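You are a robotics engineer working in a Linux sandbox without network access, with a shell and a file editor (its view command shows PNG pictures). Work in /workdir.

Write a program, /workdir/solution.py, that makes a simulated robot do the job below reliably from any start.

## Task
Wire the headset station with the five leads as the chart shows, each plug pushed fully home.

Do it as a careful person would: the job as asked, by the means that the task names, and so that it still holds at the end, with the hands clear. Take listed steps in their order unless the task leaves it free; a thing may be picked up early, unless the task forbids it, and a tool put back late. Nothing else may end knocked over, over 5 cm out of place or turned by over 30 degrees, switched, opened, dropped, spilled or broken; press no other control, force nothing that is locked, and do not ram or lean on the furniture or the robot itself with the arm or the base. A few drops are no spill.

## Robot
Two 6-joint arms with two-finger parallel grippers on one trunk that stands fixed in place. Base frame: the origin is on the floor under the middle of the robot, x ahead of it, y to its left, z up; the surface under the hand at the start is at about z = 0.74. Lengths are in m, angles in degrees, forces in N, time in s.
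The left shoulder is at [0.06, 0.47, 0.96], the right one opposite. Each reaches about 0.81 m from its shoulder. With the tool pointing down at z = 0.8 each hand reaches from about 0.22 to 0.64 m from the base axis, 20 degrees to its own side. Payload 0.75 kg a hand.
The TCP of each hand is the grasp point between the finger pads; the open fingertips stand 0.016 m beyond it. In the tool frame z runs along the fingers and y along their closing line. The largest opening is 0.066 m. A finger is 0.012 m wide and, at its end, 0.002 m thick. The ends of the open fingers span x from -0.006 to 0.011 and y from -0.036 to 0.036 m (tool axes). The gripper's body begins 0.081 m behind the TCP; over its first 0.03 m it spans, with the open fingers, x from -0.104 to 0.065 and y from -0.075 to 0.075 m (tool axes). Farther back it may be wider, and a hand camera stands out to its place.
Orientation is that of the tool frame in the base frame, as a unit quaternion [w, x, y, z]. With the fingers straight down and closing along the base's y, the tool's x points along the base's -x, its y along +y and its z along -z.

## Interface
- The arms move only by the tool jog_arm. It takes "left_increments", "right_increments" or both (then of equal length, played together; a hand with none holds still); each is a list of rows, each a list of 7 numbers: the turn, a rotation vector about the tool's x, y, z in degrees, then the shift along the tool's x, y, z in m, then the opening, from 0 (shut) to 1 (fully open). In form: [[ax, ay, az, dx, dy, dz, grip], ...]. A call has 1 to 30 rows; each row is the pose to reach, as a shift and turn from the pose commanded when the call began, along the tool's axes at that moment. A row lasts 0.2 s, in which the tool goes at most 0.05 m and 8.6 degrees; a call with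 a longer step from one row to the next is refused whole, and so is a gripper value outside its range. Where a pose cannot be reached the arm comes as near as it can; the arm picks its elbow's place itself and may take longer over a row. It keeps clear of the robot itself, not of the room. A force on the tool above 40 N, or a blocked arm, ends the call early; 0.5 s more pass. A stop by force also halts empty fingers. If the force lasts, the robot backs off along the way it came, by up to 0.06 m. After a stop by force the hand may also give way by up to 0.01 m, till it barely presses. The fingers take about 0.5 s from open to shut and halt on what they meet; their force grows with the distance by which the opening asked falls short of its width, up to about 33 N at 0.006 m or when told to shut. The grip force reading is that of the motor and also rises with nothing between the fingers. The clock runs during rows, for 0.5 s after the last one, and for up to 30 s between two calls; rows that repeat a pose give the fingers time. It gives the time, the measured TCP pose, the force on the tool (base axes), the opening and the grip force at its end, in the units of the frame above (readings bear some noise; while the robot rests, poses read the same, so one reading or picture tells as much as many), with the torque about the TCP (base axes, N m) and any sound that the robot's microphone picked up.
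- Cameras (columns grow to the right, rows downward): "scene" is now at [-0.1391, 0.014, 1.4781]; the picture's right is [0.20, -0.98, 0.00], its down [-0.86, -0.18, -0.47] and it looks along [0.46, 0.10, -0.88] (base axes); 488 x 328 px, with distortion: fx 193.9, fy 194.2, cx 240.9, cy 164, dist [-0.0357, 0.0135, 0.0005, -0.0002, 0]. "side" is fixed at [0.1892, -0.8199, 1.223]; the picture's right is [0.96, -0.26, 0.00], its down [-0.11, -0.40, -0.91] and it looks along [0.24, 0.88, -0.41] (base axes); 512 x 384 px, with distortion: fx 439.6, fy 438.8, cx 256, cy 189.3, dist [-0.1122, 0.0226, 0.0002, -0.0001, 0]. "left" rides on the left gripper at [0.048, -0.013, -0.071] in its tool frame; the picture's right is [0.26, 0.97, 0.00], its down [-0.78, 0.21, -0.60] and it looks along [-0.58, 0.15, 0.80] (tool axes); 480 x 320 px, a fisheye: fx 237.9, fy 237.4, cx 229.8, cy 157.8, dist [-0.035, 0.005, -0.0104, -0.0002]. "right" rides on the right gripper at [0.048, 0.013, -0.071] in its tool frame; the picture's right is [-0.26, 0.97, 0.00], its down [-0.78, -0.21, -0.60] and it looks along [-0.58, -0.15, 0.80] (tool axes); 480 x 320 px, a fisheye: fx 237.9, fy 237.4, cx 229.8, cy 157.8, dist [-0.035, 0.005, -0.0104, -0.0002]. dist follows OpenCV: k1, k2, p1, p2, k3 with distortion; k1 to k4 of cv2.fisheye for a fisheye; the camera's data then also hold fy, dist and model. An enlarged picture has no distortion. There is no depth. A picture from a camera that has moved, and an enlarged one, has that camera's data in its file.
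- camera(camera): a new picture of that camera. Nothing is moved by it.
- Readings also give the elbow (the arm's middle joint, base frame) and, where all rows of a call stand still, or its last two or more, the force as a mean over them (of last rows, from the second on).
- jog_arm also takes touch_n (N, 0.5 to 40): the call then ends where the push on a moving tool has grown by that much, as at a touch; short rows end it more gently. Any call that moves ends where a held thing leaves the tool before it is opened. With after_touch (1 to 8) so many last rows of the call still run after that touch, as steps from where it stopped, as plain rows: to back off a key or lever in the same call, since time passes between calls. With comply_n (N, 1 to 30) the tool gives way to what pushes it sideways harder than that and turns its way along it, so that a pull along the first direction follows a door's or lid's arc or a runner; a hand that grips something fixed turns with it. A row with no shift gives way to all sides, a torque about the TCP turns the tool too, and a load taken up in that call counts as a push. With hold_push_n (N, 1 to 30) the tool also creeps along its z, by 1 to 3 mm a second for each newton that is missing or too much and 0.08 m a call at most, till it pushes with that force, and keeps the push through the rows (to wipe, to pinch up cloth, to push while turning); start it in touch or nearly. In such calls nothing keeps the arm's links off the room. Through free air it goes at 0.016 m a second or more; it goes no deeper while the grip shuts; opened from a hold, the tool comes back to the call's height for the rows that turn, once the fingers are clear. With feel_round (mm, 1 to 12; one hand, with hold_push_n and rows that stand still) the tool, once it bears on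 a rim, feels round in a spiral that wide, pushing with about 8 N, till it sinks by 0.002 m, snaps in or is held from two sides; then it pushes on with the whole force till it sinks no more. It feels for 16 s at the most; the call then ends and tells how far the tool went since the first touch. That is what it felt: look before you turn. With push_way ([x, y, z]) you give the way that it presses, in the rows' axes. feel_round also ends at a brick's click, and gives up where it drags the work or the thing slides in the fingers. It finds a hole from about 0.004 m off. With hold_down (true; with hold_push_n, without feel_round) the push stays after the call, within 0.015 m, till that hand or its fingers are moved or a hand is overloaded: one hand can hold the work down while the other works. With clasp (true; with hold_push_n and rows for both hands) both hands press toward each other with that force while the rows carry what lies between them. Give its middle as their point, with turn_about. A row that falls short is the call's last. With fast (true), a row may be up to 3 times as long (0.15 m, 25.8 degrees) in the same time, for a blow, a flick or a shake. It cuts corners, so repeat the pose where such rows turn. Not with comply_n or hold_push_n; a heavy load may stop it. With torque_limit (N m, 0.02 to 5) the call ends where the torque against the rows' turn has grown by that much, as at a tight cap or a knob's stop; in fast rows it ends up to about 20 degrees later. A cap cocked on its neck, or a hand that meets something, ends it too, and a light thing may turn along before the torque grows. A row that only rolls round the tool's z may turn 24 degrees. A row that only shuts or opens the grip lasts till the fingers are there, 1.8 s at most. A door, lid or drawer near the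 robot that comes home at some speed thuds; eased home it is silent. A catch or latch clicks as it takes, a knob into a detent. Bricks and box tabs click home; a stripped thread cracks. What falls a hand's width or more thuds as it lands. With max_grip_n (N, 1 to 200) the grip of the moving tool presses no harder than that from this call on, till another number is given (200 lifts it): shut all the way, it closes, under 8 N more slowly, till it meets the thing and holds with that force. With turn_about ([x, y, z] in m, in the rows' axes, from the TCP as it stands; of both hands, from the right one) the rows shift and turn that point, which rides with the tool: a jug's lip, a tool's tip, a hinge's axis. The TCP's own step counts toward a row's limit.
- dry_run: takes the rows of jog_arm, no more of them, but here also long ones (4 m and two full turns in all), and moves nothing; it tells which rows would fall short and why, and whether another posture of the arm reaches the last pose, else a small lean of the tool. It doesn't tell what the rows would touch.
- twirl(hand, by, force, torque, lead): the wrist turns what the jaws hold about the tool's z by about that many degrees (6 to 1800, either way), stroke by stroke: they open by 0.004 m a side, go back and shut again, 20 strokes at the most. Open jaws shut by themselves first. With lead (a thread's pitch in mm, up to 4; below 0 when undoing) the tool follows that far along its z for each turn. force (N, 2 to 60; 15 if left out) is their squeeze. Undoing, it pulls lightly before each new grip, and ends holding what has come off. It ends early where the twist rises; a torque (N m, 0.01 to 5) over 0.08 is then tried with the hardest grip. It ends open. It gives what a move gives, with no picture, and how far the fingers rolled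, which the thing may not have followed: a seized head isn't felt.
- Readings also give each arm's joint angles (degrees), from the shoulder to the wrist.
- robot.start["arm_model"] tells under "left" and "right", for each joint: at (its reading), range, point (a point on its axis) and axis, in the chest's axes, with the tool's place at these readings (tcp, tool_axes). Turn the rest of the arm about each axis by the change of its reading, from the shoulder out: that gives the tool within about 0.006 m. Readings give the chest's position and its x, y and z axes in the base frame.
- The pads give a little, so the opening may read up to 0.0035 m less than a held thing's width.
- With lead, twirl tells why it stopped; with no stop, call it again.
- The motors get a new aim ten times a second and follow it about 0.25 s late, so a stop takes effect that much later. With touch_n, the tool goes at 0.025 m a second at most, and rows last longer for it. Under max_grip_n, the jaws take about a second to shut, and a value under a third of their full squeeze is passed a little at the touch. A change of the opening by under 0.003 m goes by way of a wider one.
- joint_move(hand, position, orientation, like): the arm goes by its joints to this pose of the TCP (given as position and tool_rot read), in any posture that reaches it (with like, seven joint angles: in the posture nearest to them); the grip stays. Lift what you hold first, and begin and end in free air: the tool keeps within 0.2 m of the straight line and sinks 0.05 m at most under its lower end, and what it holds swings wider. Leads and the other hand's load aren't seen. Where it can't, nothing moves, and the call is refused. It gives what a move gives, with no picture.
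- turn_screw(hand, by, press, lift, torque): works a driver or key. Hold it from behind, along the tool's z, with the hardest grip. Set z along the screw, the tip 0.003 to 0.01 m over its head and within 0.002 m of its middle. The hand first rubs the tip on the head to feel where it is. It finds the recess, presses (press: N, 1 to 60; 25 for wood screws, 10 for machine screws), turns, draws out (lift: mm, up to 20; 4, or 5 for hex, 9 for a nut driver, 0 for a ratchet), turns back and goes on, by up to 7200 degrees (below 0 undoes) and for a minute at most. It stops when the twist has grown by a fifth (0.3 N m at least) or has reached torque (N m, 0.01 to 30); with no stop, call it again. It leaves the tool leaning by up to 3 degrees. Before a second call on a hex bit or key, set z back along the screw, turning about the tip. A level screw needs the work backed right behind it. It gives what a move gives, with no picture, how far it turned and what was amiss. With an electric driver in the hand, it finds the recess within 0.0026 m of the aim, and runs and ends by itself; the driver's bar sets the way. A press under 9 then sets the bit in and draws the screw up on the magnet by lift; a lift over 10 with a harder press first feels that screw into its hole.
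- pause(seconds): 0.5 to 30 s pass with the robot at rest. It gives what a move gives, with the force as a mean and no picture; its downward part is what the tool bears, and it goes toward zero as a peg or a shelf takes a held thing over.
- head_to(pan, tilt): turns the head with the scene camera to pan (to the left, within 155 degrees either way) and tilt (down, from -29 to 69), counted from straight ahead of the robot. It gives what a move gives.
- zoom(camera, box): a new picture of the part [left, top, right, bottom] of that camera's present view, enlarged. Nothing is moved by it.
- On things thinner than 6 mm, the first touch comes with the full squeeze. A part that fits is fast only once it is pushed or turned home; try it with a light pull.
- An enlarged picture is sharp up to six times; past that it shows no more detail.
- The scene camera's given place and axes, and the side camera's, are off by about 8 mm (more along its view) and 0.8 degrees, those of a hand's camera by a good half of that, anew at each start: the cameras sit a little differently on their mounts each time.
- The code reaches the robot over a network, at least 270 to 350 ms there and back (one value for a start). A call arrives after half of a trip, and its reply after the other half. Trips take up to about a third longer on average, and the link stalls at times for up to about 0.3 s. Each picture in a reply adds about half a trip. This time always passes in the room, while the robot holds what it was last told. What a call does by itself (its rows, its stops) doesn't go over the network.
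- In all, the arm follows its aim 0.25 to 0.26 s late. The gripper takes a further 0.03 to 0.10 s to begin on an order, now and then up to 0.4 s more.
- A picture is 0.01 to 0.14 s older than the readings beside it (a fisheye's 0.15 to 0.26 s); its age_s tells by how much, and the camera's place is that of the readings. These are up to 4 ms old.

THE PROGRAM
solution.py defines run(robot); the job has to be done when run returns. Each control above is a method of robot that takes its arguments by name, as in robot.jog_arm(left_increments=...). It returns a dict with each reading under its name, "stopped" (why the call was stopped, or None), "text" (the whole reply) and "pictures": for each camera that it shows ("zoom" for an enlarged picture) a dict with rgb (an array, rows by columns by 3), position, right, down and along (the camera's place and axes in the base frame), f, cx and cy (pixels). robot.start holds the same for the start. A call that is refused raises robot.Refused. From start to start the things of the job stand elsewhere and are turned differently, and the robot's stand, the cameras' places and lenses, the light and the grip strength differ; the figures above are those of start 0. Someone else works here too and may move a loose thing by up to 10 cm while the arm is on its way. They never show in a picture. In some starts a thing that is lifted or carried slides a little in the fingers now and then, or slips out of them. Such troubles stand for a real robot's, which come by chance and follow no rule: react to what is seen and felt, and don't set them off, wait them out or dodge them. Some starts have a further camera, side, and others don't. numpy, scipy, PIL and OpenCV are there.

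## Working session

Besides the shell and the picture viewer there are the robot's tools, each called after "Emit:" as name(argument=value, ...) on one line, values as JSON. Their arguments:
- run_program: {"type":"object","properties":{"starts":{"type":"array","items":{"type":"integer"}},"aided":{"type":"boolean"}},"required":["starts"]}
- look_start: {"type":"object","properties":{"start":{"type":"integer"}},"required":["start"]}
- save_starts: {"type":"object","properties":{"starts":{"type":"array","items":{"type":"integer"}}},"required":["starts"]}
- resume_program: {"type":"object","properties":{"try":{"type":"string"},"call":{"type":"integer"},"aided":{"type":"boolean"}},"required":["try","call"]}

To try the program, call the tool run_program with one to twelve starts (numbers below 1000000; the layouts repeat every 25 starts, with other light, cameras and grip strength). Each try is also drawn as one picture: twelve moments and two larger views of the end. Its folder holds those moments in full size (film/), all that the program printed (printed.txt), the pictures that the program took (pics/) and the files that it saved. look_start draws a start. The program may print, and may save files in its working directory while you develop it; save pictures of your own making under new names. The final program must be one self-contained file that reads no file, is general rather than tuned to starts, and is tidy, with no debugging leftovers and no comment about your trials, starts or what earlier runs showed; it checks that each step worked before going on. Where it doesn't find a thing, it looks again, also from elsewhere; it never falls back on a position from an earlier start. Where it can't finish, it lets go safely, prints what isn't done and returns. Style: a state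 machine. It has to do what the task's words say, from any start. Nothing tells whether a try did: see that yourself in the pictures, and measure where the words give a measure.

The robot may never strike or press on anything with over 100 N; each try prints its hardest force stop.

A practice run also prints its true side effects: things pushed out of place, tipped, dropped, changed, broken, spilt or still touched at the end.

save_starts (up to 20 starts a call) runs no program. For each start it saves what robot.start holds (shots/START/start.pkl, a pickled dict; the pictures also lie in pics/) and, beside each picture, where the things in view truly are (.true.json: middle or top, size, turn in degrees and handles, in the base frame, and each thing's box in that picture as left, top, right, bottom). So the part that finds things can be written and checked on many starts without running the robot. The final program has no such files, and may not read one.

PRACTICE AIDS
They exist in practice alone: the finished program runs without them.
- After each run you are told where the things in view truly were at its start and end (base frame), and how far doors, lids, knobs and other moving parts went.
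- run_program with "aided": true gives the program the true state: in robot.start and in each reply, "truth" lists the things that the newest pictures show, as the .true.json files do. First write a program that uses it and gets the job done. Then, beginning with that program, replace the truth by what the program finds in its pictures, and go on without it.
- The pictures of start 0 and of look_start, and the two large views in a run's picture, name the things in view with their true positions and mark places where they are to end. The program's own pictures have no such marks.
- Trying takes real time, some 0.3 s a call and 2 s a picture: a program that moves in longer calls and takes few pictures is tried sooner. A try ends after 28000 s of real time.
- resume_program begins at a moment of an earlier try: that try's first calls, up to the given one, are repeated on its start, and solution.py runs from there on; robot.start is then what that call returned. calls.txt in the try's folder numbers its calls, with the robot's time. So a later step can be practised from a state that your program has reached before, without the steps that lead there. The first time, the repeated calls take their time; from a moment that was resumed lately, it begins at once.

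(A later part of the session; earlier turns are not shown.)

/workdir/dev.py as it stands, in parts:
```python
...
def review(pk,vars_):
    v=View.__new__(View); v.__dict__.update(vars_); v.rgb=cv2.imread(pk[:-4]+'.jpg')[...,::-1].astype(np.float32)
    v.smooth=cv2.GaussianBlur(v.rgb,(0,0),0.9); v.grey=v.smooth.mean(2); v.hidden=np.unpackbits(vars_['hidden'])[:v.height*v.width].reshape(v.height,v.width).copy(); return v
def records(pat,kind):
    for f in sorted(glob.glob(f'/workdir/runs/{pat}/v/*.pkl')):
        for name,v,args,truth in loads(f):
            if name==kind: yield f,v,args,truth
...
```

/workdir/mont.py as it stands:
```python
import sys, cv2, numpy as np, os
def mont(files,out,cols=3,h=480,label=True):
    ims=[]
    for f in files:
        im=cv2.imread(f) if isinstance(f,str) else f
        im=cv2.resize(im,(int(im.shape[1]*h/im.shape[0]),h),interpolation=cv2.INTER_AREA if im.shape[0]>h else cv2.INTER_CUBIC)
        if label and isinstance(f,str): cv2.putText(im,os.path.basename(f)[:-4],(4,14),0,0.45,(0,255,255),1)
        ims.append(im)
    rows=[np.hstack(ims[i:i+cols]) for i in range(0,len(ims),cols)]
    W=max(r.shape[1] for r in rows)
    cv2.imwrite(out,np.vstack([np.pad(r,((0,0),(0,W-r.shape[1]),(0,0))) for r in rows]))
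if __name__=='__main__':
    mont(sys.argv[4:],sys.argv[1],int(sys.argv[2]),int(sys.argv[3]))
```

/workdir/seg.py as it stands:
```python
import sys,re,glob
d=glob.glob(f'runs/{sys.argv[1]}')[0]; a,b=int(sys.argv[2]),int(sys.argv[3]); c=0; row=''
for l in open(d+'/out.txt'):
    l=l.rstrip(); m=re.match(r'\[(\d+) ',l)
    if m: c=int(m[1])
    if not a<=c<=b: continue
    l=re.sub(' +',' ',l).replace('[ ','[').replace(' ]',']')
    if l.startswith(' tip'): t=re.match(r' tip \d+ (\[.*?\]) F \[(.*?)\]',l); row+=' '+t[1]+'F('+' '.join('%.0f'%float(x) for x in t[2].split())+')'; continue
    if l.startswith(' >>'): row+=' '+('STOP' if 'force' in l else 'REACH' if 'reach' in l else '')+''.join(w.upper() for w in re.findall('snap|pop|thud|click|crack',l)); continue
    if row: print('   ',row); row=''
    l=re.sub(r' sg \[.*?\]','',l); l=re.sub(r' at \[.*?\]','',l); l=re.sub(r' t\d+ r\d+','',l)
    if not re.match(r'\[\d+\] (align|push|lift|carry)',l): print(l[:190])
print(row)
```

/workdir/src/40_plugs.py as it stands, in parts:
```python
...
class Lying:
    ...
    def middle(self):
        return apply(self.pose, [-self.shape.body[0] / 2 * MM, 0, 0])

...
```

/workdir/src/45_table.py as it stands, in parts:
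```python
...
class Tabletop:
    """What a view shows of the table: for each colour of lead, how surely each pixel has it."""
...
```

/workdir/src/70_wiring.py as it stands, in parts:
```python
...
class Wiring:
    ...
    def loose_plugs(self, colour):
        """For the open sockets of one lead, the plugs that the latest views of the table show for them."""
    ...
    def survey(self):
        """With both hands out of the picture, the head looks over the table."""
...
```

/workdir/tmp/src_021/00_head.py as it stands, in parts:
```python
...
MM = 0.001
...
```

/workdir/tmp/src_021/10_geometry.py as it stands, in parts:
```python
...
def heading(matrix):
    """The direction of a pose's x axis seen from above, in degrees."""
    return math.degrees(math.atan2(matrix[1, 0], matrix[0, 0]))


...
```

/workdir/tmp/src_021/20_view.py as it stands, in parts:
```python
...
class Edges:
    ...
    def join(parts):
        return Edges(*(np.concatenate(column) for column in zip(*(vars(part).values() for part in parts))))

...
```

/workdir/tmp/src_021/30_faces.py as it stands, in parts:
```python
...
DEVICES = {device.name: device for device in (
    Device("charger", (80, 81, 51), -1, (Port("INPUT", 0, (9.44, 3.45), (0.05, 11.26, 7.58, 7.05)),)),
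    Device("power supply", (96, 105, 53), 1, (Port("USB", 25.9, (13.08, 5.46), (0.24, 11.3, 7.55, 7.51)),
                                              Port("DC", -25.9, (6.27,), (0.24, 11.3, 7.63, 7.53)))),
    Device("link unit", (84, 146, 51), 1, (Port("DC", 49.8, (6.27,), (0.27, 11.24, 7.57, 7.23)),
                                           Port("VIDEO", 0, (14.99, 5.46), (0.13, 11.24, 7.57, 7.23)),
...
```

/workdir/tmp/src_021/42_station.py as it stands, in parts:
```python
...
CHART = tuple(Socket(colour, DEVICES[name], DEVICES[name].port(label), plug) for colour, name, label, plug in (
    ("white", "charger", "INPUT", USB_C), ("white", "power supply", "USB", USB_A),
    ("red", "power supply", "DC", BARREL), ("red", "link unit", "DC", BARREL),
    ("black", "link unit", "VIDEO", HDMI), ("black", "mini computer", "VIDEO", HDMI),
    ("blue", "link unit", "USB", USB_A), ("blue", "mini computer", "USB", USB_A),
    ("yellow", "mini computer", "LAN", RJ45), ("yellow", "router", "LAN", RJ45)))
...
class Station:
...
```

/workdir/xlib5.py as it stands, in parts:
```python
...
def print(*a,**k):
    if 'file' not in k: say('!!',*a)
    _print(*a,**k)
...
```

```bash
cd /workdir && python3 seg.py 023_start2 288 312 | cut -c1-220;  python3 seg.py 023_start2 405 420 | cut -c1-220; python3 - <<'EOF'
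import cv2,numpy as np,glob
def L(p,g=1.6): return np.clip(cv2.imread(p).astype(float)*g,0,255).astype(np.uint8)
S=sorted(glob.glob('runs/023_start2/v/*survey.jpg'))[::2]
a=[cv2.resize(L(S[i])[10:250,130:488],(480,322),interpolation=cv2.INTER_CUBIC) for i in(0,9,10,11,12,-1)]
G=sorted(glob.glob('runs/023_start2/v/*grasp_o.jpg')); P=sorted(glob.glob('runs/023_start2/v/*sight_plug_o.jpg'))
print(G[-4:],P[-1])
b=[L(p,1) for p in(G[-4],P[-1],G[-1])]
cv2.imwrite('tmp/m.png',np.vstack([np.hstack(a[:3]),np.hstack(a[3:]),np.hstack(b)]))
EOF
```

```text
[288] release
[291] survey
[294] choose
 loose black HDMI(481 235 12 0.66) HDMI(516 82 -102 0.53)
 loose red barrel(275 -417 84 0.47) barrel(417 -479 -78 0.97)
 order ('black', 'red')
[294] sight_socket black lead, link unit VIDEO Hold(side='left', tilt=18, back=1.65) cost 3.16 spot [390. -85.] lying [497.3 238.4 745.6] 12
[294] sight_plug
 lying 81 OK HDMI 0.70 [531.4 208.9 747.9 0. 0. -20.8] true black plug d[7. -8.3 2.9] yaw -6 tilt 90 | HDMI:0.60>0.70
[296] grasp black lead, link unit VIDEO Hold(side='left', tilt=18, back=1.65) cost 4.22 spot [390. -85.] lying [531.4 208.9 747.9] -21
 move 297 l err [-1.2 0.4 -0.8] [0. 0.2 0.1] F [0.3 0.5 0.] w 47.3
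 lying 82 OK HDMI 0.64 [528.4 201.9 744.8 0. 0. -22.3] true black plug d[4.2 -14.9 -0.2] yaw -7 tilt 90 | HDMI:0.70>0.64
 gaps [[9.0, 0.0], [5.8, 0.55]]
 move 299 l err [1.4 2. 2.4] [-0.2 -0.1 -0.1] F [-3.1 3.6 0.8] w 14.7
 move 300 l err [4.2 -0.7 11.3] [-0.1 -1. -0.2] F [-2.1 1.6 14.] w 14.9
 move 301 l err [4.5 -1.8 11.5] [0.1 -1.2 -0.3] F [-1.3 0.5 9.5] w 14.5
!! black lead, link unit VIDEO: the fingers don't get down beside the plug
 move 303 l err [-1. 0. -0.3] [-0. 0.2 -0.] F [-5.2 3.8 -1.4] w 23.5
[303] survey
[306] choose
 loose black HDMI*(477 242 6 0.62) HDMI(492 223 12 0.59)
 loose red barrel(275 -417 84 0.47) barrel(417 -479 -78 0.97)
 order ('black', 'red')
[306] sight_socket black lead, mini computer VIDEO Hold(side='left', tilt=21, back=1.65) cost 2.91 spot [405. -85.] lying [508.3 226.1 745.6] 12
[306] sight_plug
 lying 85 NO HDMI 0.59 [508.3 226.1 745.6 0. 0. 12.] true black plug d[-15.8 -0.3 0.6] yaw 17 tilt 90 | HDMI*:0.64>0.29
!! black lead, mini computer VIDEO: no such plug where it seemed to lie
[308] survey
[311] choose
 loose black HDMI*(477 242 6 0.63) HDMI(516 81 -102 0.53)
 loose red barrel(275 -417 84 0.47) barrel(417 -479 -78 0.97)
 order ('black', 'red')
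[311] sight_socket black lead, link unit VIDEO Hold(side='left', tilt=18, back=0.55) cost 1.77 spot [360. -70.] lying [493.3 244. 750.5] 6 TIPPED
[311] sight_plug
 lying 88 NO HDMI* 0.63 [493.3 244. 750.5 0. 0. 6.] true black plug d[-20. -6.8 5.5] yaw 10 tilt 90 | HDMI*:0.57>0.45
!! black lead, link unit VIDEO: no such plug where it seemed to lie

[405] choose
 loose black HDMI*(477 242 6 0.65) HDMI(490 222 12 0.53)
 order ('black',)
[405] sight_socket black lead, mini computer VIDEO Hold(side='left', tilt=21, back=1.27) cost 2.83 spot [405. -85.] lying [506.3 225.3 745.6] 12
[405] sight_plug
 lying 119 NO HDMI 0.53 [506.3 225.3 745.6 0. 0. 12.] true black plug d[-17.8 -1.1 0.6] yaw 17 tilt 90 | HDMI*:0.59>0.37
!! black lead, mini computer VIDEO: no such plug where it seemed to lie
[407] survey
[410] choose
 loose black HDMI*(477 242 6 0.64) HDMI(518 -408 90 0.39)
 order ('black',)
[410] sight_socket black lead, link unit VIDEO Hold(side='left', tilt=18, back=0.55) cost 1.77 spot [360. -70.] lying [492.6 243.7 750.5] 6 TIPPED
[410] sight_plug
 lying 122 OK HDMI 0.68 [528.3 210.3 747. 0. 0. -11.5] true black plug d[4.2 -9.4 2.] yaw -6 tilt 90 | HDMI:0.62>0.68
[412] grasp black lead, link unit VIDEO Hold(side='left', tilt=6, back=1.65) cost 3.44 spot [360. -70.] lying [528.3 210.3 747.] -11
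 move 413 l err [-0.5 -0.6 -0.1] [0.1 0. 0.2] F [2.5 -1.2 -0.5] w 46.6
 lying 123 OK HDMI 0.66 [529.7 210.1 743.7 0. 0. -11.9] true black plug d[5.7 -9.6 -1.3] yaw -7 tilt 90 | HDMI:0.68>0.66
 gaps [[9.0, 0.0], [5.8, 0.1]]
 move 415 l err [0.9 0.8 1.] [-0.3 -0.1 -0.2] F [-2.1 1.4 -0.3] w 14.7
 move 416 l err [0.5 -0.6 1.7] [0.1 -0.1 0.1] F [-4.6 3.1 -1.9] w 14.7
 move 417 l err [0.8 -1. 1.7] [0.2 -0.3 0.1] F [-2.7 1.5 1.9] w 14.5
!! black lead, link unit VIDEO: the fingers have not shut on the plug alone
 move 420 l err [0.4 -0.6 0.6] [-0. -0.1 -0.2] F [2.5 -1.7 -0.4] w 10.9
END 420 1102.4 1690.7331380844116

['runs/023_start2/v/102_r_grasp_o.jpg', 'runs/023_start2/v/107_l_grasp_o.jpg', 'runs/023_start2/v/114_r_grasp_o.jpg', 'runs/023_start2/v/123_l_grasp_o.jpg'] runs/023_start2/v/122_l_sight_plug_o.jpg
```

View /workdir/tmp/m.png

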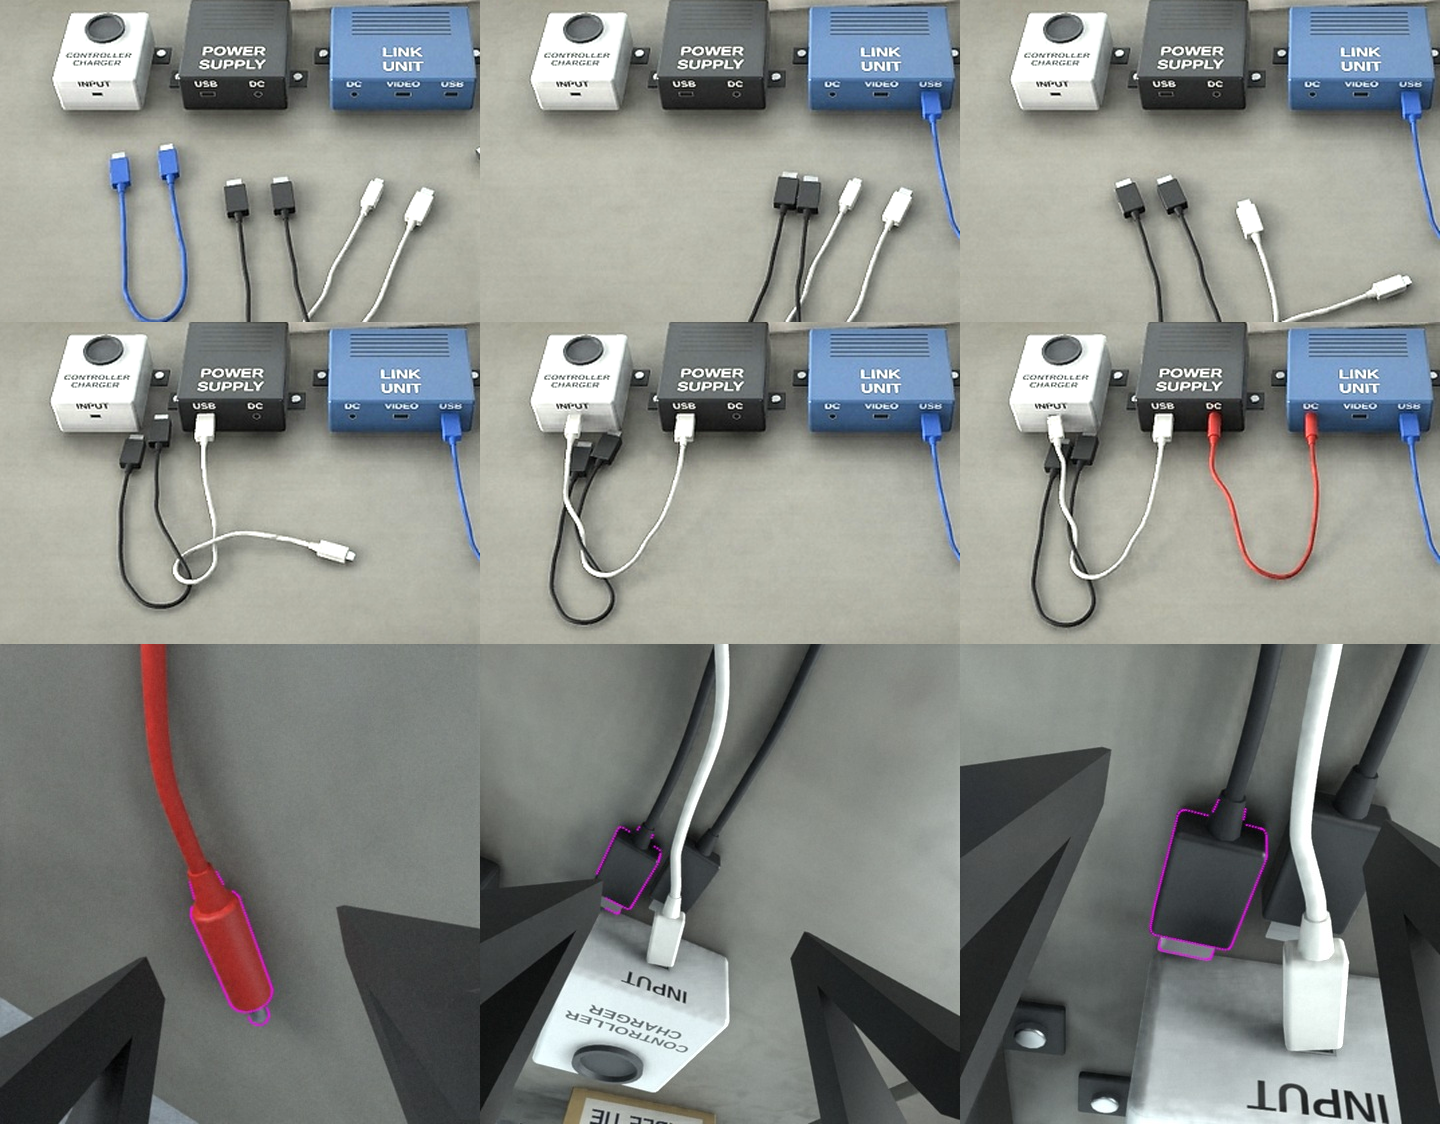

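```bash
cd /workdir && cat > tmp/ev2.py <<'EOF'
# evaluate the plug finder on recorded head/search views
import sys; sys.path.insert(0,'/workdir')
from dev import *
from types import SimpleNamespace as NS
def station_of(fronts,filled):
    st=Station(np.zeros(3)); st.fronts={DEVICES[k]:v for k,v in fronts.items()}; st.found=set(st.fronts); st.filled={CHART[i] for i in filled}; return st
def groups(pat):
    G=[]; last=None
    for f,v,a,t in records(pat,'table'):
        kind=f.split('_')[-1][:-4]
        if kind not in('survey','search'): last=None; continue
        n=int(f.split('/')[-1][:3]); key=(f.split('/')[-3],kind)
        if last!=(key,n-1) or kind=='survey' and len(G[-1])==2: G.append([])
        G[-1].append((f,v,a,t)); last=(key,n)
    return G
def run(pats,colours,show=True):
    res=[]; seen=set()
    for pat in pats:
      for g in groups(pat):
        st=station_of(*g[0][2][:2]); T={(t['name'],tuple(t['centre'])):t for r in g for t in (r[3] or []) if 'plug' in t['name'] and t['centre'][2]<0.762}
        tabs=None
        for c in colours:
            tr=[np.array(t['centre']) for t in T.values() if t['name'].startswith(c)]
            ends=[s for s in CHART if s.colour==c and s not in st.filled]
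            key=(g[0][0].split('/')[-3],g[0][0][-10:],c,tuple(np.round(np.concatenate(tr+[[0]])*200)),len([s for s in st.filled if s.colour in('white','red')]) if c=='black' else 0)
            if not ends or key in seen: continue
            seen.add(key); tabs=tabs or [Tabletop(review(f,v),st,a[2]) for f,v,a,t in g]
            W=Wiring.__new__(Wiring); W.station=st; W.setbacks=Counter(); W.mirages=[]; W.planner=NS(tables=tabs)
            L=list(W.loose_plugs(c).values()); d=[min([np.linalg.norm((l.middle-t)[:2]) for t in tr]+[1])/MM for l in L]
            ok=len(L)==len(ends) and max(d)<26
            res.append((ok,min([l.score for l in L]+[1])))
            if show and (not ok or res[-1][1]<0.6): print('OK ' if ok else 'BAD',g[0][0][14:-4],c,' '.join('%s(%.0f %.0f %.0f %.2f d%.0f)'%('*'*l.shape.tipped,*l.middle[:2]/MM,heading(l.pose),l.score,x) for l,x in zip(L,d)),'true',[tuple(int(x) for x in t[:2]*1000) for t in tr])
    print(len(res),'bad',sum(not r[0] for r in res),'low',sum(r[1]<0.6 for r in res if r[0]))
if __name__=='__main__': run(sys.argv[1].split(','),sys.argv[2].split(','))
EOF
(time python3 tmp/ev2.py '021*' black > tmp/e1.txt &  python3 tmp/ev2.py '023*' black > tmp/e2.txt; wait) 2>&1 | grep real; cat tmp/e1.txt tmp/e2.txt | cut -c1-150
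```

```text
real	0m57.682s
BAD 021_start0/v/009_s_survey black (446 109 12 0.68 d5) (397 76 -84 0.70 d64) true [(450, 112), (475, 98)]
BAD 021_start0/v/024_s_survey black (413 138 150 0.62 d96) (506 133 -6 0.63 d4) true [(510, 134), (505, 110)]
OK  021_start0/v/031_s_survey black (503 136 -36 0.52 d7) (497 116 -36 0.54 d7) true [(510, 136), (504, 115)]
22 bad 2 low 1
OK  023_start1/v/061_s_survey black (473 273 -12 0.59 d7) (470 247 -18 0.61 d9) true [(479, 269), (477, 241)]
OK  023_start1/v/068_s_survey black (473 275 -12 0.58 d8) (470 247 -18 0.60 d9) true [(479, 269), (477, 241)]
BAD 023_start2/v/042_s_survey black (413 43 6 0.60 d12) (356 33 -84 0.62 d66) true [(423, 50), (422, 26)]
OK  023_start2/v/057_s_survey black (415 29 -12 0.67 d13) (409 9 0 0.54 d13) true [(426, 35), (421, 13)]
BAD 023_start2/v/072_s_survey black (495 207 0 0.67 d12) (516 79 -102 0.53 d113) true [(503, 216), (531, 191)]
BAD 023_start2/v/079_s_survey black (481 235 12 0.65 d17) (516 82 -102 0.53 d142) true [(493, 248), (509, 223)]
OK  023_start2/v/091_l_search black *(502 231 0 0.48 d10) (517 205 -12 0.58 d20) true [(497, 249), (508, 223)]
OK  023_start2/v/117_s_survey black *(477 242 6 0.65 d22) (490 222 12 0.53 d18) true [(497, 249), (508, 223)]
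BAD 023_start7/v/038_s_survey black (379 72 -96 0.63 d111) (516 -275 -96 0.58 d353) true [(486, 102), (492, 77)]
BAD 023_start7/v/045_s_survey black (482 84 12 0.55 d13) (516 -279 -102 0.55 d356) true [(491, 101), (492, 76)]
BAD 023_start7/v/052_s_survey black (513 251 102 0.58 d150) (482 86 12 0.56 d14) true [(491, 102), (492, 76)]
BAD 023_start7/v/059_s_survey black (517 245 120 0.62 d145) (517 -280 -96 0.55 d357) true [(491, 102), (492, 76)]
BAD 023_start7/v/064_l_search black (488 92 18 0.59 d11) *(391 39 102 0.66 d108) true [(491, 102), (492, 76)]
BAD 023_start7/v/093_s_survey black (514 -79 -114 0.56 d156) (516 -278 -102 0.58 d355) true [(493, 102), (492, 76)]
BAD 023_start7/v/100_s_survey black (485 85 12 0.77 d13) (516 -74 -102 0.59 d153) true [(495, 102), (496, 78)]
BAD 023_start7/v/104_s_survey black (516 -74 -102 0.61 d167) (346 -83 -108 0.71 d9) true [(509, 93), (350, -91)]
BAD 023_start7/v/111_s_survey black (516 -279 -102 0.62 d370) true [(510, 91)]
BAD 023_start7/v/113_l_search black *(322 28 12 0.64 d199) true [(510, 91)]
29 bad 13 low 5
```

```bash
cd /workdir && wc -l src/*.py
```

```text
   15 src/00_head.py
   82 src/10_geometry.py
   78 src/15_kinematics.py
  184 src/20_view.py
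   19 src/25_glyphs.py
  167 src/30_faces.py
   39 src/35_hand.py
  129 src/40_plugs.py
  105 src/42_station.py
  170 src/45_table.py
  142 src/50_arm.py
   67 src/55_cameras.py
  165 src/60_plan.py
  526 src/70_wiring.py
    2 src/90_run.py
 1890 total
```

```bash
cd /workdir && cat src/00_head.py src/10_geometry.py src/15_kinematics.py src/20_view.py
```

```text
import contextlib
import functools
import itertools
import math
import re
from collections import Counter
from dataclasses import dataclass

import cv2
import numpy as np
from scipy.spatial.transform import Rotation

MM = 0.001
EDGE_NOISE = 2.0      # pixels; generous, as neighbouring edge points err together

# ---------------------------------------------------------------------------------------------
# Poses: 4 x 4 matrices, lengths in metres
# ---------------------------------------------------------------------------------------------

def pose(position=(0, 0, 0), rotation=np.eye(3)):
    """One pose, or an array of them."""
    matrix = np.zeros(np.broadcast_shapes(np.shape(position)[:-1], np.shape(rotation)[:-2]) + (4, 4))
    matrix[..., :3, :3], matrix[..., :3, 3], matrix[..., 3, 3] = rotation, position, 1
    return matrix


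def turn(axes, *degrees):
    """A rotation about the named axes, each turned along with those before it; or an array of them."""
    matrix = np.eye(3)
    for axis, angle in zip(axes, map(np.radians, degrees)):
        still, a, b = {"x": (0, 1, 2), "y": (1, 2, 0), "z": (2, 0, 1)}[axis]
        single = np.zeros(np.shape(angle) + (3, 3))
        single[..., still, still] = 1
        single[..., a, a] = single[..., b, b] = np.cos(angle)
        single[..., a, b], single[..., b, a] = -np.sin(angle), np.sin(angle)
        matrix = matrix @ single
    return matrix


def ahead(millimetres):
    return pose([millimetres * MM, 0, 0])


def up(millimetres):
    return pose([0, 0, millimetres * MM])


def inverse(matrix):
    return pose(-matrix[:3, :3].T @ matrix[:3, 3], matrix[:3, :3].T)


def apply(matrix, points):
    if matrix.ndim == 3:
        return points @ matrix[:, :3, :3].transpose(0, 2, 1) + matrix[:, None, :3, 3]
    return np.asarray(points, float) @ matrix[:3, :3].T + matrix[:3, 3]


def step_of(matrix):
    """A pose as six numbers: its shift, then its rotation vector in radians."""
    return np.concatenate([matrix[:3, 3], Rotation.from_matrix(matrix[:3, :3]).as_rotvec()])


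def pose_of(step):
    return pose(step[:3], Rotation.from_rotvec(step[3:]).as_matrix())


def unit(vectors):
    vectors = np.asarray(vectors, float)
    return vectors / np.maximum(np.linalg.norm(vectors, axis=-1, keepdims=True), 1e-12)


def heading(matrix):
    """The direction of a pose's x axis seen from above, in degrees."""
    return math.degrees(math.atan2(matrix[1, 0], matrix[0, 0]))


def levelled(matrix):
    return pose(matrix[:3, 3], turn("z", heading(matrix)))


def distance(one, other):
    return float(np.linalg.norm(one[:3, 3] - other[:3, 3]))


def box(xs, ys, zs):
    return np.array(list(itertools.product(xs, ys, zs)), float)


def wrapped(degrees):
    return (degrees + 180.0) % 360.0 - 180.0


def spread(millimetres, degrees):
    """Standard deviations of a pose step, from shifts in mm and turns in degrees."""
    return np.concatenate([np.broadcast_to(millimetres, 3) * MM, np.radians(np.broadcast_to(degrees, 3))])


# ---------------------------------------------------------------------------------------------
# The arms' kinematics. Joints, in degrees: base, shoulder, elbow, forearm roll, wrist, wrist roll
# ---------------------------------------------------------------------------------------------

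SIDE = {"left": 1, "right": -1}
UPPER_ARM, FOREARM, HAND_LENGTH = np.array([0.06, 0.0, 0.30]), 0.30, 0.1995
LOWEST, HIGHEST = np.array([-120, -60, 25, -150, 9, -170]), np.array([120, 69.5, 165, 150, 122, 170])
EASY_ROOM = np.array([20, 16, 20, 80, 24, 30])
TOOL_AXES = np.array([[0, 0, 1], [0, 1, 0], [-1, 0, 0]], float)


def shoulder(side):
    return np.array([0.06, 0.47 * SIDE[side], 0.96])


def forward(side, joints):
    sign = SIDE[side]
    upper = pose(shoulder(side), turn("zy", -sign * joints[0], joints[1]))
    lower = upper @ pose(UPPER_ARM, turn("y", joints[2] - 90))
    wrist = lower @ pose([FOREARM, 0, 0], turn("xyx", -sign * joints[3], joints[4], -sign * joints[5]))
    return wrist @ pose([HAND_LENGTH, 0, 0], TOOL_AXES)


def backward(side, tool):
    """The joints for a tool pose, or an array of them, with the elbow up and the wrist bent down."""
    def slope(rise, run):
        return np.degrees(np.arctan2(rise, run))

    def corner(a, b, opposite):
        return np.degrees(np.arccos(np.clip((a * a + b * b - opposite ** 2) / (2 * a * b), -1, 1)))

    x, y, z = np.moveaxis(tool[..., :3, 3] - HAND_LENGTH * tool[..., :3, 2] - shoulder(side), -1, 0)
    upper, span, offset = np.linalg.norm(UPPER_ARM), np.sqrt(x * x + y * y + z * z), slope(*UPPER_ARM[::2])
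    base = slope(y, x)
    lift = slope(np.hypot(x, y), z) - corner(upper, span, FOREARM) - offset
    elbow = 180 - corner(upper, FOREARM, span) + offset
    rest = turn("yz", 90 - lift - elbow, -base) @ tool[..., :3, :3] @ TOOL_AXES.T
    bend = np.degrees(np.arccos(np.clip(rest[..., 0, 0], -1, 1)))
    roll, spin = slope(rest[..., 1, 0], -rest[..., 2, 0]), slope(rest[..., 0, 1], rest[..., 0, 2])
    return np.stack([-SIDE[side] * base, lift, elbow, -SIDE[side] * roll, bend, -SIDE[side] * spin], axis=-1)


def strain(side, tool):
    """0 for an easy posture; it grows near a joint's limit or a straight wrist, and is infinite beyond."""
    joints = backward(side, tool)
    room = np.minimum(joints - LOWEST, HIGHEST - joints)
    return np.where(room > 0, np.clip(1 - room / EASY_ROOM, 0, 1) ** 2, np.inf).sum(axis=-1)


def jacobian(side, joints):
    """How the TCP shifts (m) and turns (rad) in the base frame, per degree of each joint."""
    here, columns = forward(side, joints), []
    for change in np.eye(6) * 0.01:
        there = forward(side, joints + change)
        columns.append(step_of(pose(there[:3, 3] - here[:3, 3], there[:3, :3] @ here[:3, :3].T)) / 0.01)
    return np.array(columns).T


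def line(start, end, shift=0.03, degrees=6.0):
    """Poses from start, left out, to end, in steps no longer than those given."""
    whole = step_of(inverse(start) @ end)
    count = math.ceil(max(np.linalg.norm(whole[:3]) / shift, math.degrees(np.linalg.norm(whole[3:])) / degrees, 1))
    return [start @ pose_of(whole * k / count) for k in range(1, count + 1)]


def sweep(side, start, end, shift):
    """Like a line, but the tool turns as the joints take it: the wrist neither straightens nor wraps."""
    first, last = backward(side, start), backward(side, end)
    count = math.ceil(max(distance(start, end) / shift, np.abs(last - first).max() / 7.5, 1))
    return [pose(start[:3, 3] + share * (end - start)[:3, 3], forward(side, first + share * (last - first))[:3, :3])
            for share in np.arange(1, count + 1) / count]


def aim(position, yaw=0.0, tilt=0.0):
    """A tool pose: fingers down, leaning ahead by tilt, closing across the direction yaw."""
    return pose(position, turn("zy", yaw, -tilt) @ np.diag([-1.0, 1.0, -1.0]))


# ---------------------------------------------------------------------------------------------
# Pictures, and fitting a model's edges to them
# ---------------------------------------------------------------------------------------------

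class View:
    """An enlarged picture. Points are given to it in its own frame: right, down, along."""

    def __init__(self, picture):
        self.rgb = np.asarray(picture["rgb"], np.float32)
        self.f, self.centre = float(picture["f"]), np.array([picture["cx"], picture["cy"]], float)
        u, _, vt = np.linalg.svd(np.array([picture["right"], picture["down"], picture["along"]], float).T)
        self.pose = pose(picture["position"], u @ vt)
        self.height, self.width = self.rgb.shape[:2]
        self.smooth = cv2.GaussianBlur(self.rgb, (0, 0), 0.9)
        self.grey = self.smooth.mean(axis=2)
        self.hidden = np.zeros((self.height, self.width), np.uint8)

    def project(self, points):
        return self.f * points[..., :2] / np.maximum(points[..., 2:], 1e-3) + self.centre

    def ray(self, pixels):
        flat = (np.asarray(pixels, float) - self.centre) / self.f
        return np.concatenate([flat, np.ones(flat.shape[:-1] + (1,))], axis=-1)

    def pixels_of(self, points):
        """Where points of the base frame appear."""
        return self.project(apply(inverse(self.pose), points))

    def on_level(self, height, pixels=None):
        """The points of the base frame that pixels show on a level plane; by default, of all pixels."""
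        if pixels is None:
            pixels = np.stack(np.meshgrid(np.arange(self.width), np.arange(self.height)), axis=-1)
        rays = self.ray(pixels) @ self.pose[:3, :3].T
        return self.pose[:3, 3] + rays * (height - self.pose[2, 3]) / np.minimum(rays[..., 2:], -1e-3)

    def hull(self, points):
        """The indices of those points that make their outline."""
        return cv2.convexHull(self.project(points).astype(np.float32), returnPoints=False)[:, 0]

    def covered(self, solids, margin=0):
        """A mask of what the convex solids cover, widened by a margin in pixels."""
        mask = np.zeros_like(self.hidden)
        for points in solids:
            corners = np.round(np.clip(self.project(points)[self.hull(points)], -2e4, 2e4)).astype(np.int32)
            cv2.fillConvexPoly(mask, corners, 1)
            if margin >= 1:
                cv2.polylines(mask, [corners], True, 1, int(2 * margin))
        return mask

    @contextlib.contextmanager
    def hiding(self, solids, margin):
        """For a while, what these solids cover is left out of every fit."""
        before, self.hidden = self.hidden, self.hidden | self.covered(solids, margin)
        yield
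        self.hidden = before

    def visible(self, pixels, hidden=None):
        hidden = self.hidden if hidden is None else hidden
        u, v = np.round(np.clip(pixels, -1e4, 1e4)).astype(int).reshape(-1, 2).T
        inside = (u >= 3) & (v >= 3) & (u < self.width - 3) & (v < self.height - 3)
        inside[inside] = hidden[v[inside], u[inside]] == 0
        return inside.reshape(pixels.shape[:-1])


def sample(image, pixels):
    grid = np.asarray(pixels, np.float32)
    return cv2.remap(image, grid[..., 0], grid[..., 1], cv2.INTER_LINEAR, borderMode=cv2.BORDER_REPLICATE)


@dataclass
class Edges:
    """Points on a model's edges, each with the edge's direction and a direction across it."""
    points: np.ndarray
    along: np.ndarray
    across: np.ndarray
    sign: np.ndarray      # 1 or -1: the picture's value rises or falls across the edge; 0: either
    weight: np.ndarray

    def only(self, keep):
        return Edges(*(part[keep] for part in vars(self).values()))

    @staticmethod
    def join(parts):
        return Edges(*(np.concatenate(column) for column in zip(*(vars(part).values() for part in parts))))

    @staticmethod
    def around(corners, spacing, across, sign, weight=1.0):
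        """The edges of a closed polygon; across(points, along) tells the way across each."""
        sides = np.roll(corners, -1, axis=0) - corners
        ends = np.cumsum(np.linalg.norm(sides, axis=1))
        marks = np.arange(spacing / 2, max(ends[-1], spacing), spacing)
        side = np.minimum(np.searchsorted(ends, marks), len(ends) - 1)
        along = unit(sides[side])
        points = corners[side] + sides[side] - along * (ends[side] - marks)[:, None]
        ones = np.ones(len(points))
        return Edges(points, along, across(points, along), sign * ones, weight * ones)


@dataclass
class Fit:
    pose: np.ndarray      # the model in the view's frame
    share: float          # of the edge points in view, the share that lies on an edge
    count: int            # how many those are
    sigma: np.ndarray     # how well the picture alone fixes the pose


def seek_edges(view, image, placed, edges, reach):
    """Looks across each edge for the picture's own. Returns pixels, normals, offsets and contrasts."""
    points = apply(placed, edges.points)
    pixels = view.project(points)
    tangent = unit(view.project(points + 1e-4 * edges.along @ placed[:3, :3].T) - pixels)
    normal = tangent[:, ::-1] * [1, -1]
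    side = view.project(points + 1e-4 * edges.across @ placed[:3, :3].T) - pixels
    normal *= np.where((normal * side).sum(axis=1) < 0, -1, 1)[:, None]
    steps = np.arange(-math.ceil(reach) - 2, math.ceil(reach) + 3)
    line = pixels[:, None] + steps[None, :, None] * normal[:, None]
    profile = sum(sample(image, line + shift * tangent[:, None]) for shift in (-2, 0, 2)) / 3
    slope = (profile[:, 2:] - profile[:, :-2]) / 2
    if slope.ndim == 3:
        signed = slope[..., 0] * edges.sign[:, None]
        either = np.linalg.norm(slope, axis=2)
        slope = np.where(edges.sign[:, None] == 0, either, np.where(signed > 0, either, 0))
    else:
        slope = np.where(edges.sign[:, None] == 0, np.abs(slope), slope * edges.sign[:, None])
    before, here, after, offsets = slope[:, :-2], slope[:, 1:-1], slope[:, 2:], steps[2:-2]
    peaks = (here >= before) & (here > after) & view.visible(line[:, 2:-2])
    score = np.where(peaks, np.maximum(here, 0), 0) * np.exp(-0.5 * (offsets / (0.7 * reach)) ** 2)
    rows, best = np.arange(len(score)), score.argmax(axis=1)
    before, here, after = before[rows, best], here[rows, best], after[rows, best]
    fine = 0.5 * (before - after) / np.minimum(before - 2 * here + after, -1e-6)
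    return pixels, normal, offsets[best] + np.clip(fine, -1, 1), np.where(score[rows, best] > 0, here, 0)


def fit_edges(view, image, model, start, expected, sigma, reaches):
    """Moves a model from a start onto the picture's edges, drawn toward an expected pose.

    model(pose) gives its Edges; sigma is the doubt of the expected pose in the model's own axes;
    reaches are how far to look in each round, in metres at the model.
    """
    placed, fit = start, Fit(start, 0.0, 0, np.full(6, np.inf))
    for reach in reaches:
        edges = model(placed)
        edges = edges.only(view.visible(view.project(apply(placed, edges.points))))
        if len(edges.points) < 12:
            return Fit(placed, 0.0, 0, np.full(6, np.inf))
        scale = view.f / np.median(apply(placed, edges.points)[:, 2])
        reach = max(reach * scale, 2.5)
        pixels, normal, offset, contrast = seek_edges(view, image, placed, edges, reach)
        targets = pixels + normal * offset[:, None]
        typical = max(np.percentile(contrast, 70), 1.0)
        trust = edges.weight * np.clip(contrast / (0.4 * typical), 0, 1) ** 2
        for tolerance in (0.6 * reach, 0.35 * reach, 0.25 * reach):
            points = apply(placed, edges.points)
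            error = ((targets - view.project(points)) * normal).sum(axis=1)
            weight = trust / (1 + (error / max(tolerance, 0.7)) ** 2) ** 2
            depth = points[:, 2:]
            pull = view.f / depth * np.hstack([normal, -(normal * points[:, :2]).sum(axis=1, keepdims=True) / depth])
            pull = pull @ placed[:3, :3]
            jacobian = np.hstack([pull, np.cross(edges.points, pull)])
            information = jacobian.T @ (jacobian * weight[:, None]) / EDGE_NOISE ** 2
            drift = step_of(inverse(expected) @ placed)
            gradient = jacobian.T @ (weight * error) / EDGE_NOISE ** 2 - drift / sigma ** 2
            placed = placed @ pose_of(np.linalg.solve(information + np.diag(sigma ** -2.0), gradient))
        error = ((targets - view.project(apply(placed, edges.points))) * normal).sum(axis=1)
        good = (np.abs(error) < max(1.2, 0.15 * MM * scale)) & (contrast > 0.2 * typical)
        covariance = np.linalg.inv(information + np.diag(spread(1000, 180) ** -2.0))
        fit = Fit(placed, float(np.average(good, weights=edges.weight)), int(good.sum()), np.sqrt(np.diag(covariance)))
    return fit


def outline(view, placed, solid, hidden, sign, weight=1.0, spacing=3.0):
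    """The edges of a convex solid's outline, about every so many pixels, where no mask hides them."""
    seen = apply(placed, solid)
    order = view.hull(seen)
    eye, middle = inverse(placed)[:3, 3], solid.mean(axis=0)

    def outward(points, along):
        across = unit(np.cross(points - eye, along))
        return across * np.sign(((points - middle) * across).sum(axis=1, keepdims=True))

    edges = Edges.around(solid[order], spacing * np.median(seen[:, 2]) / view.f, outward, sign, weight)
    return edges.only(view.visible(view.project(apply(placed, edges.points)), hidden))
```

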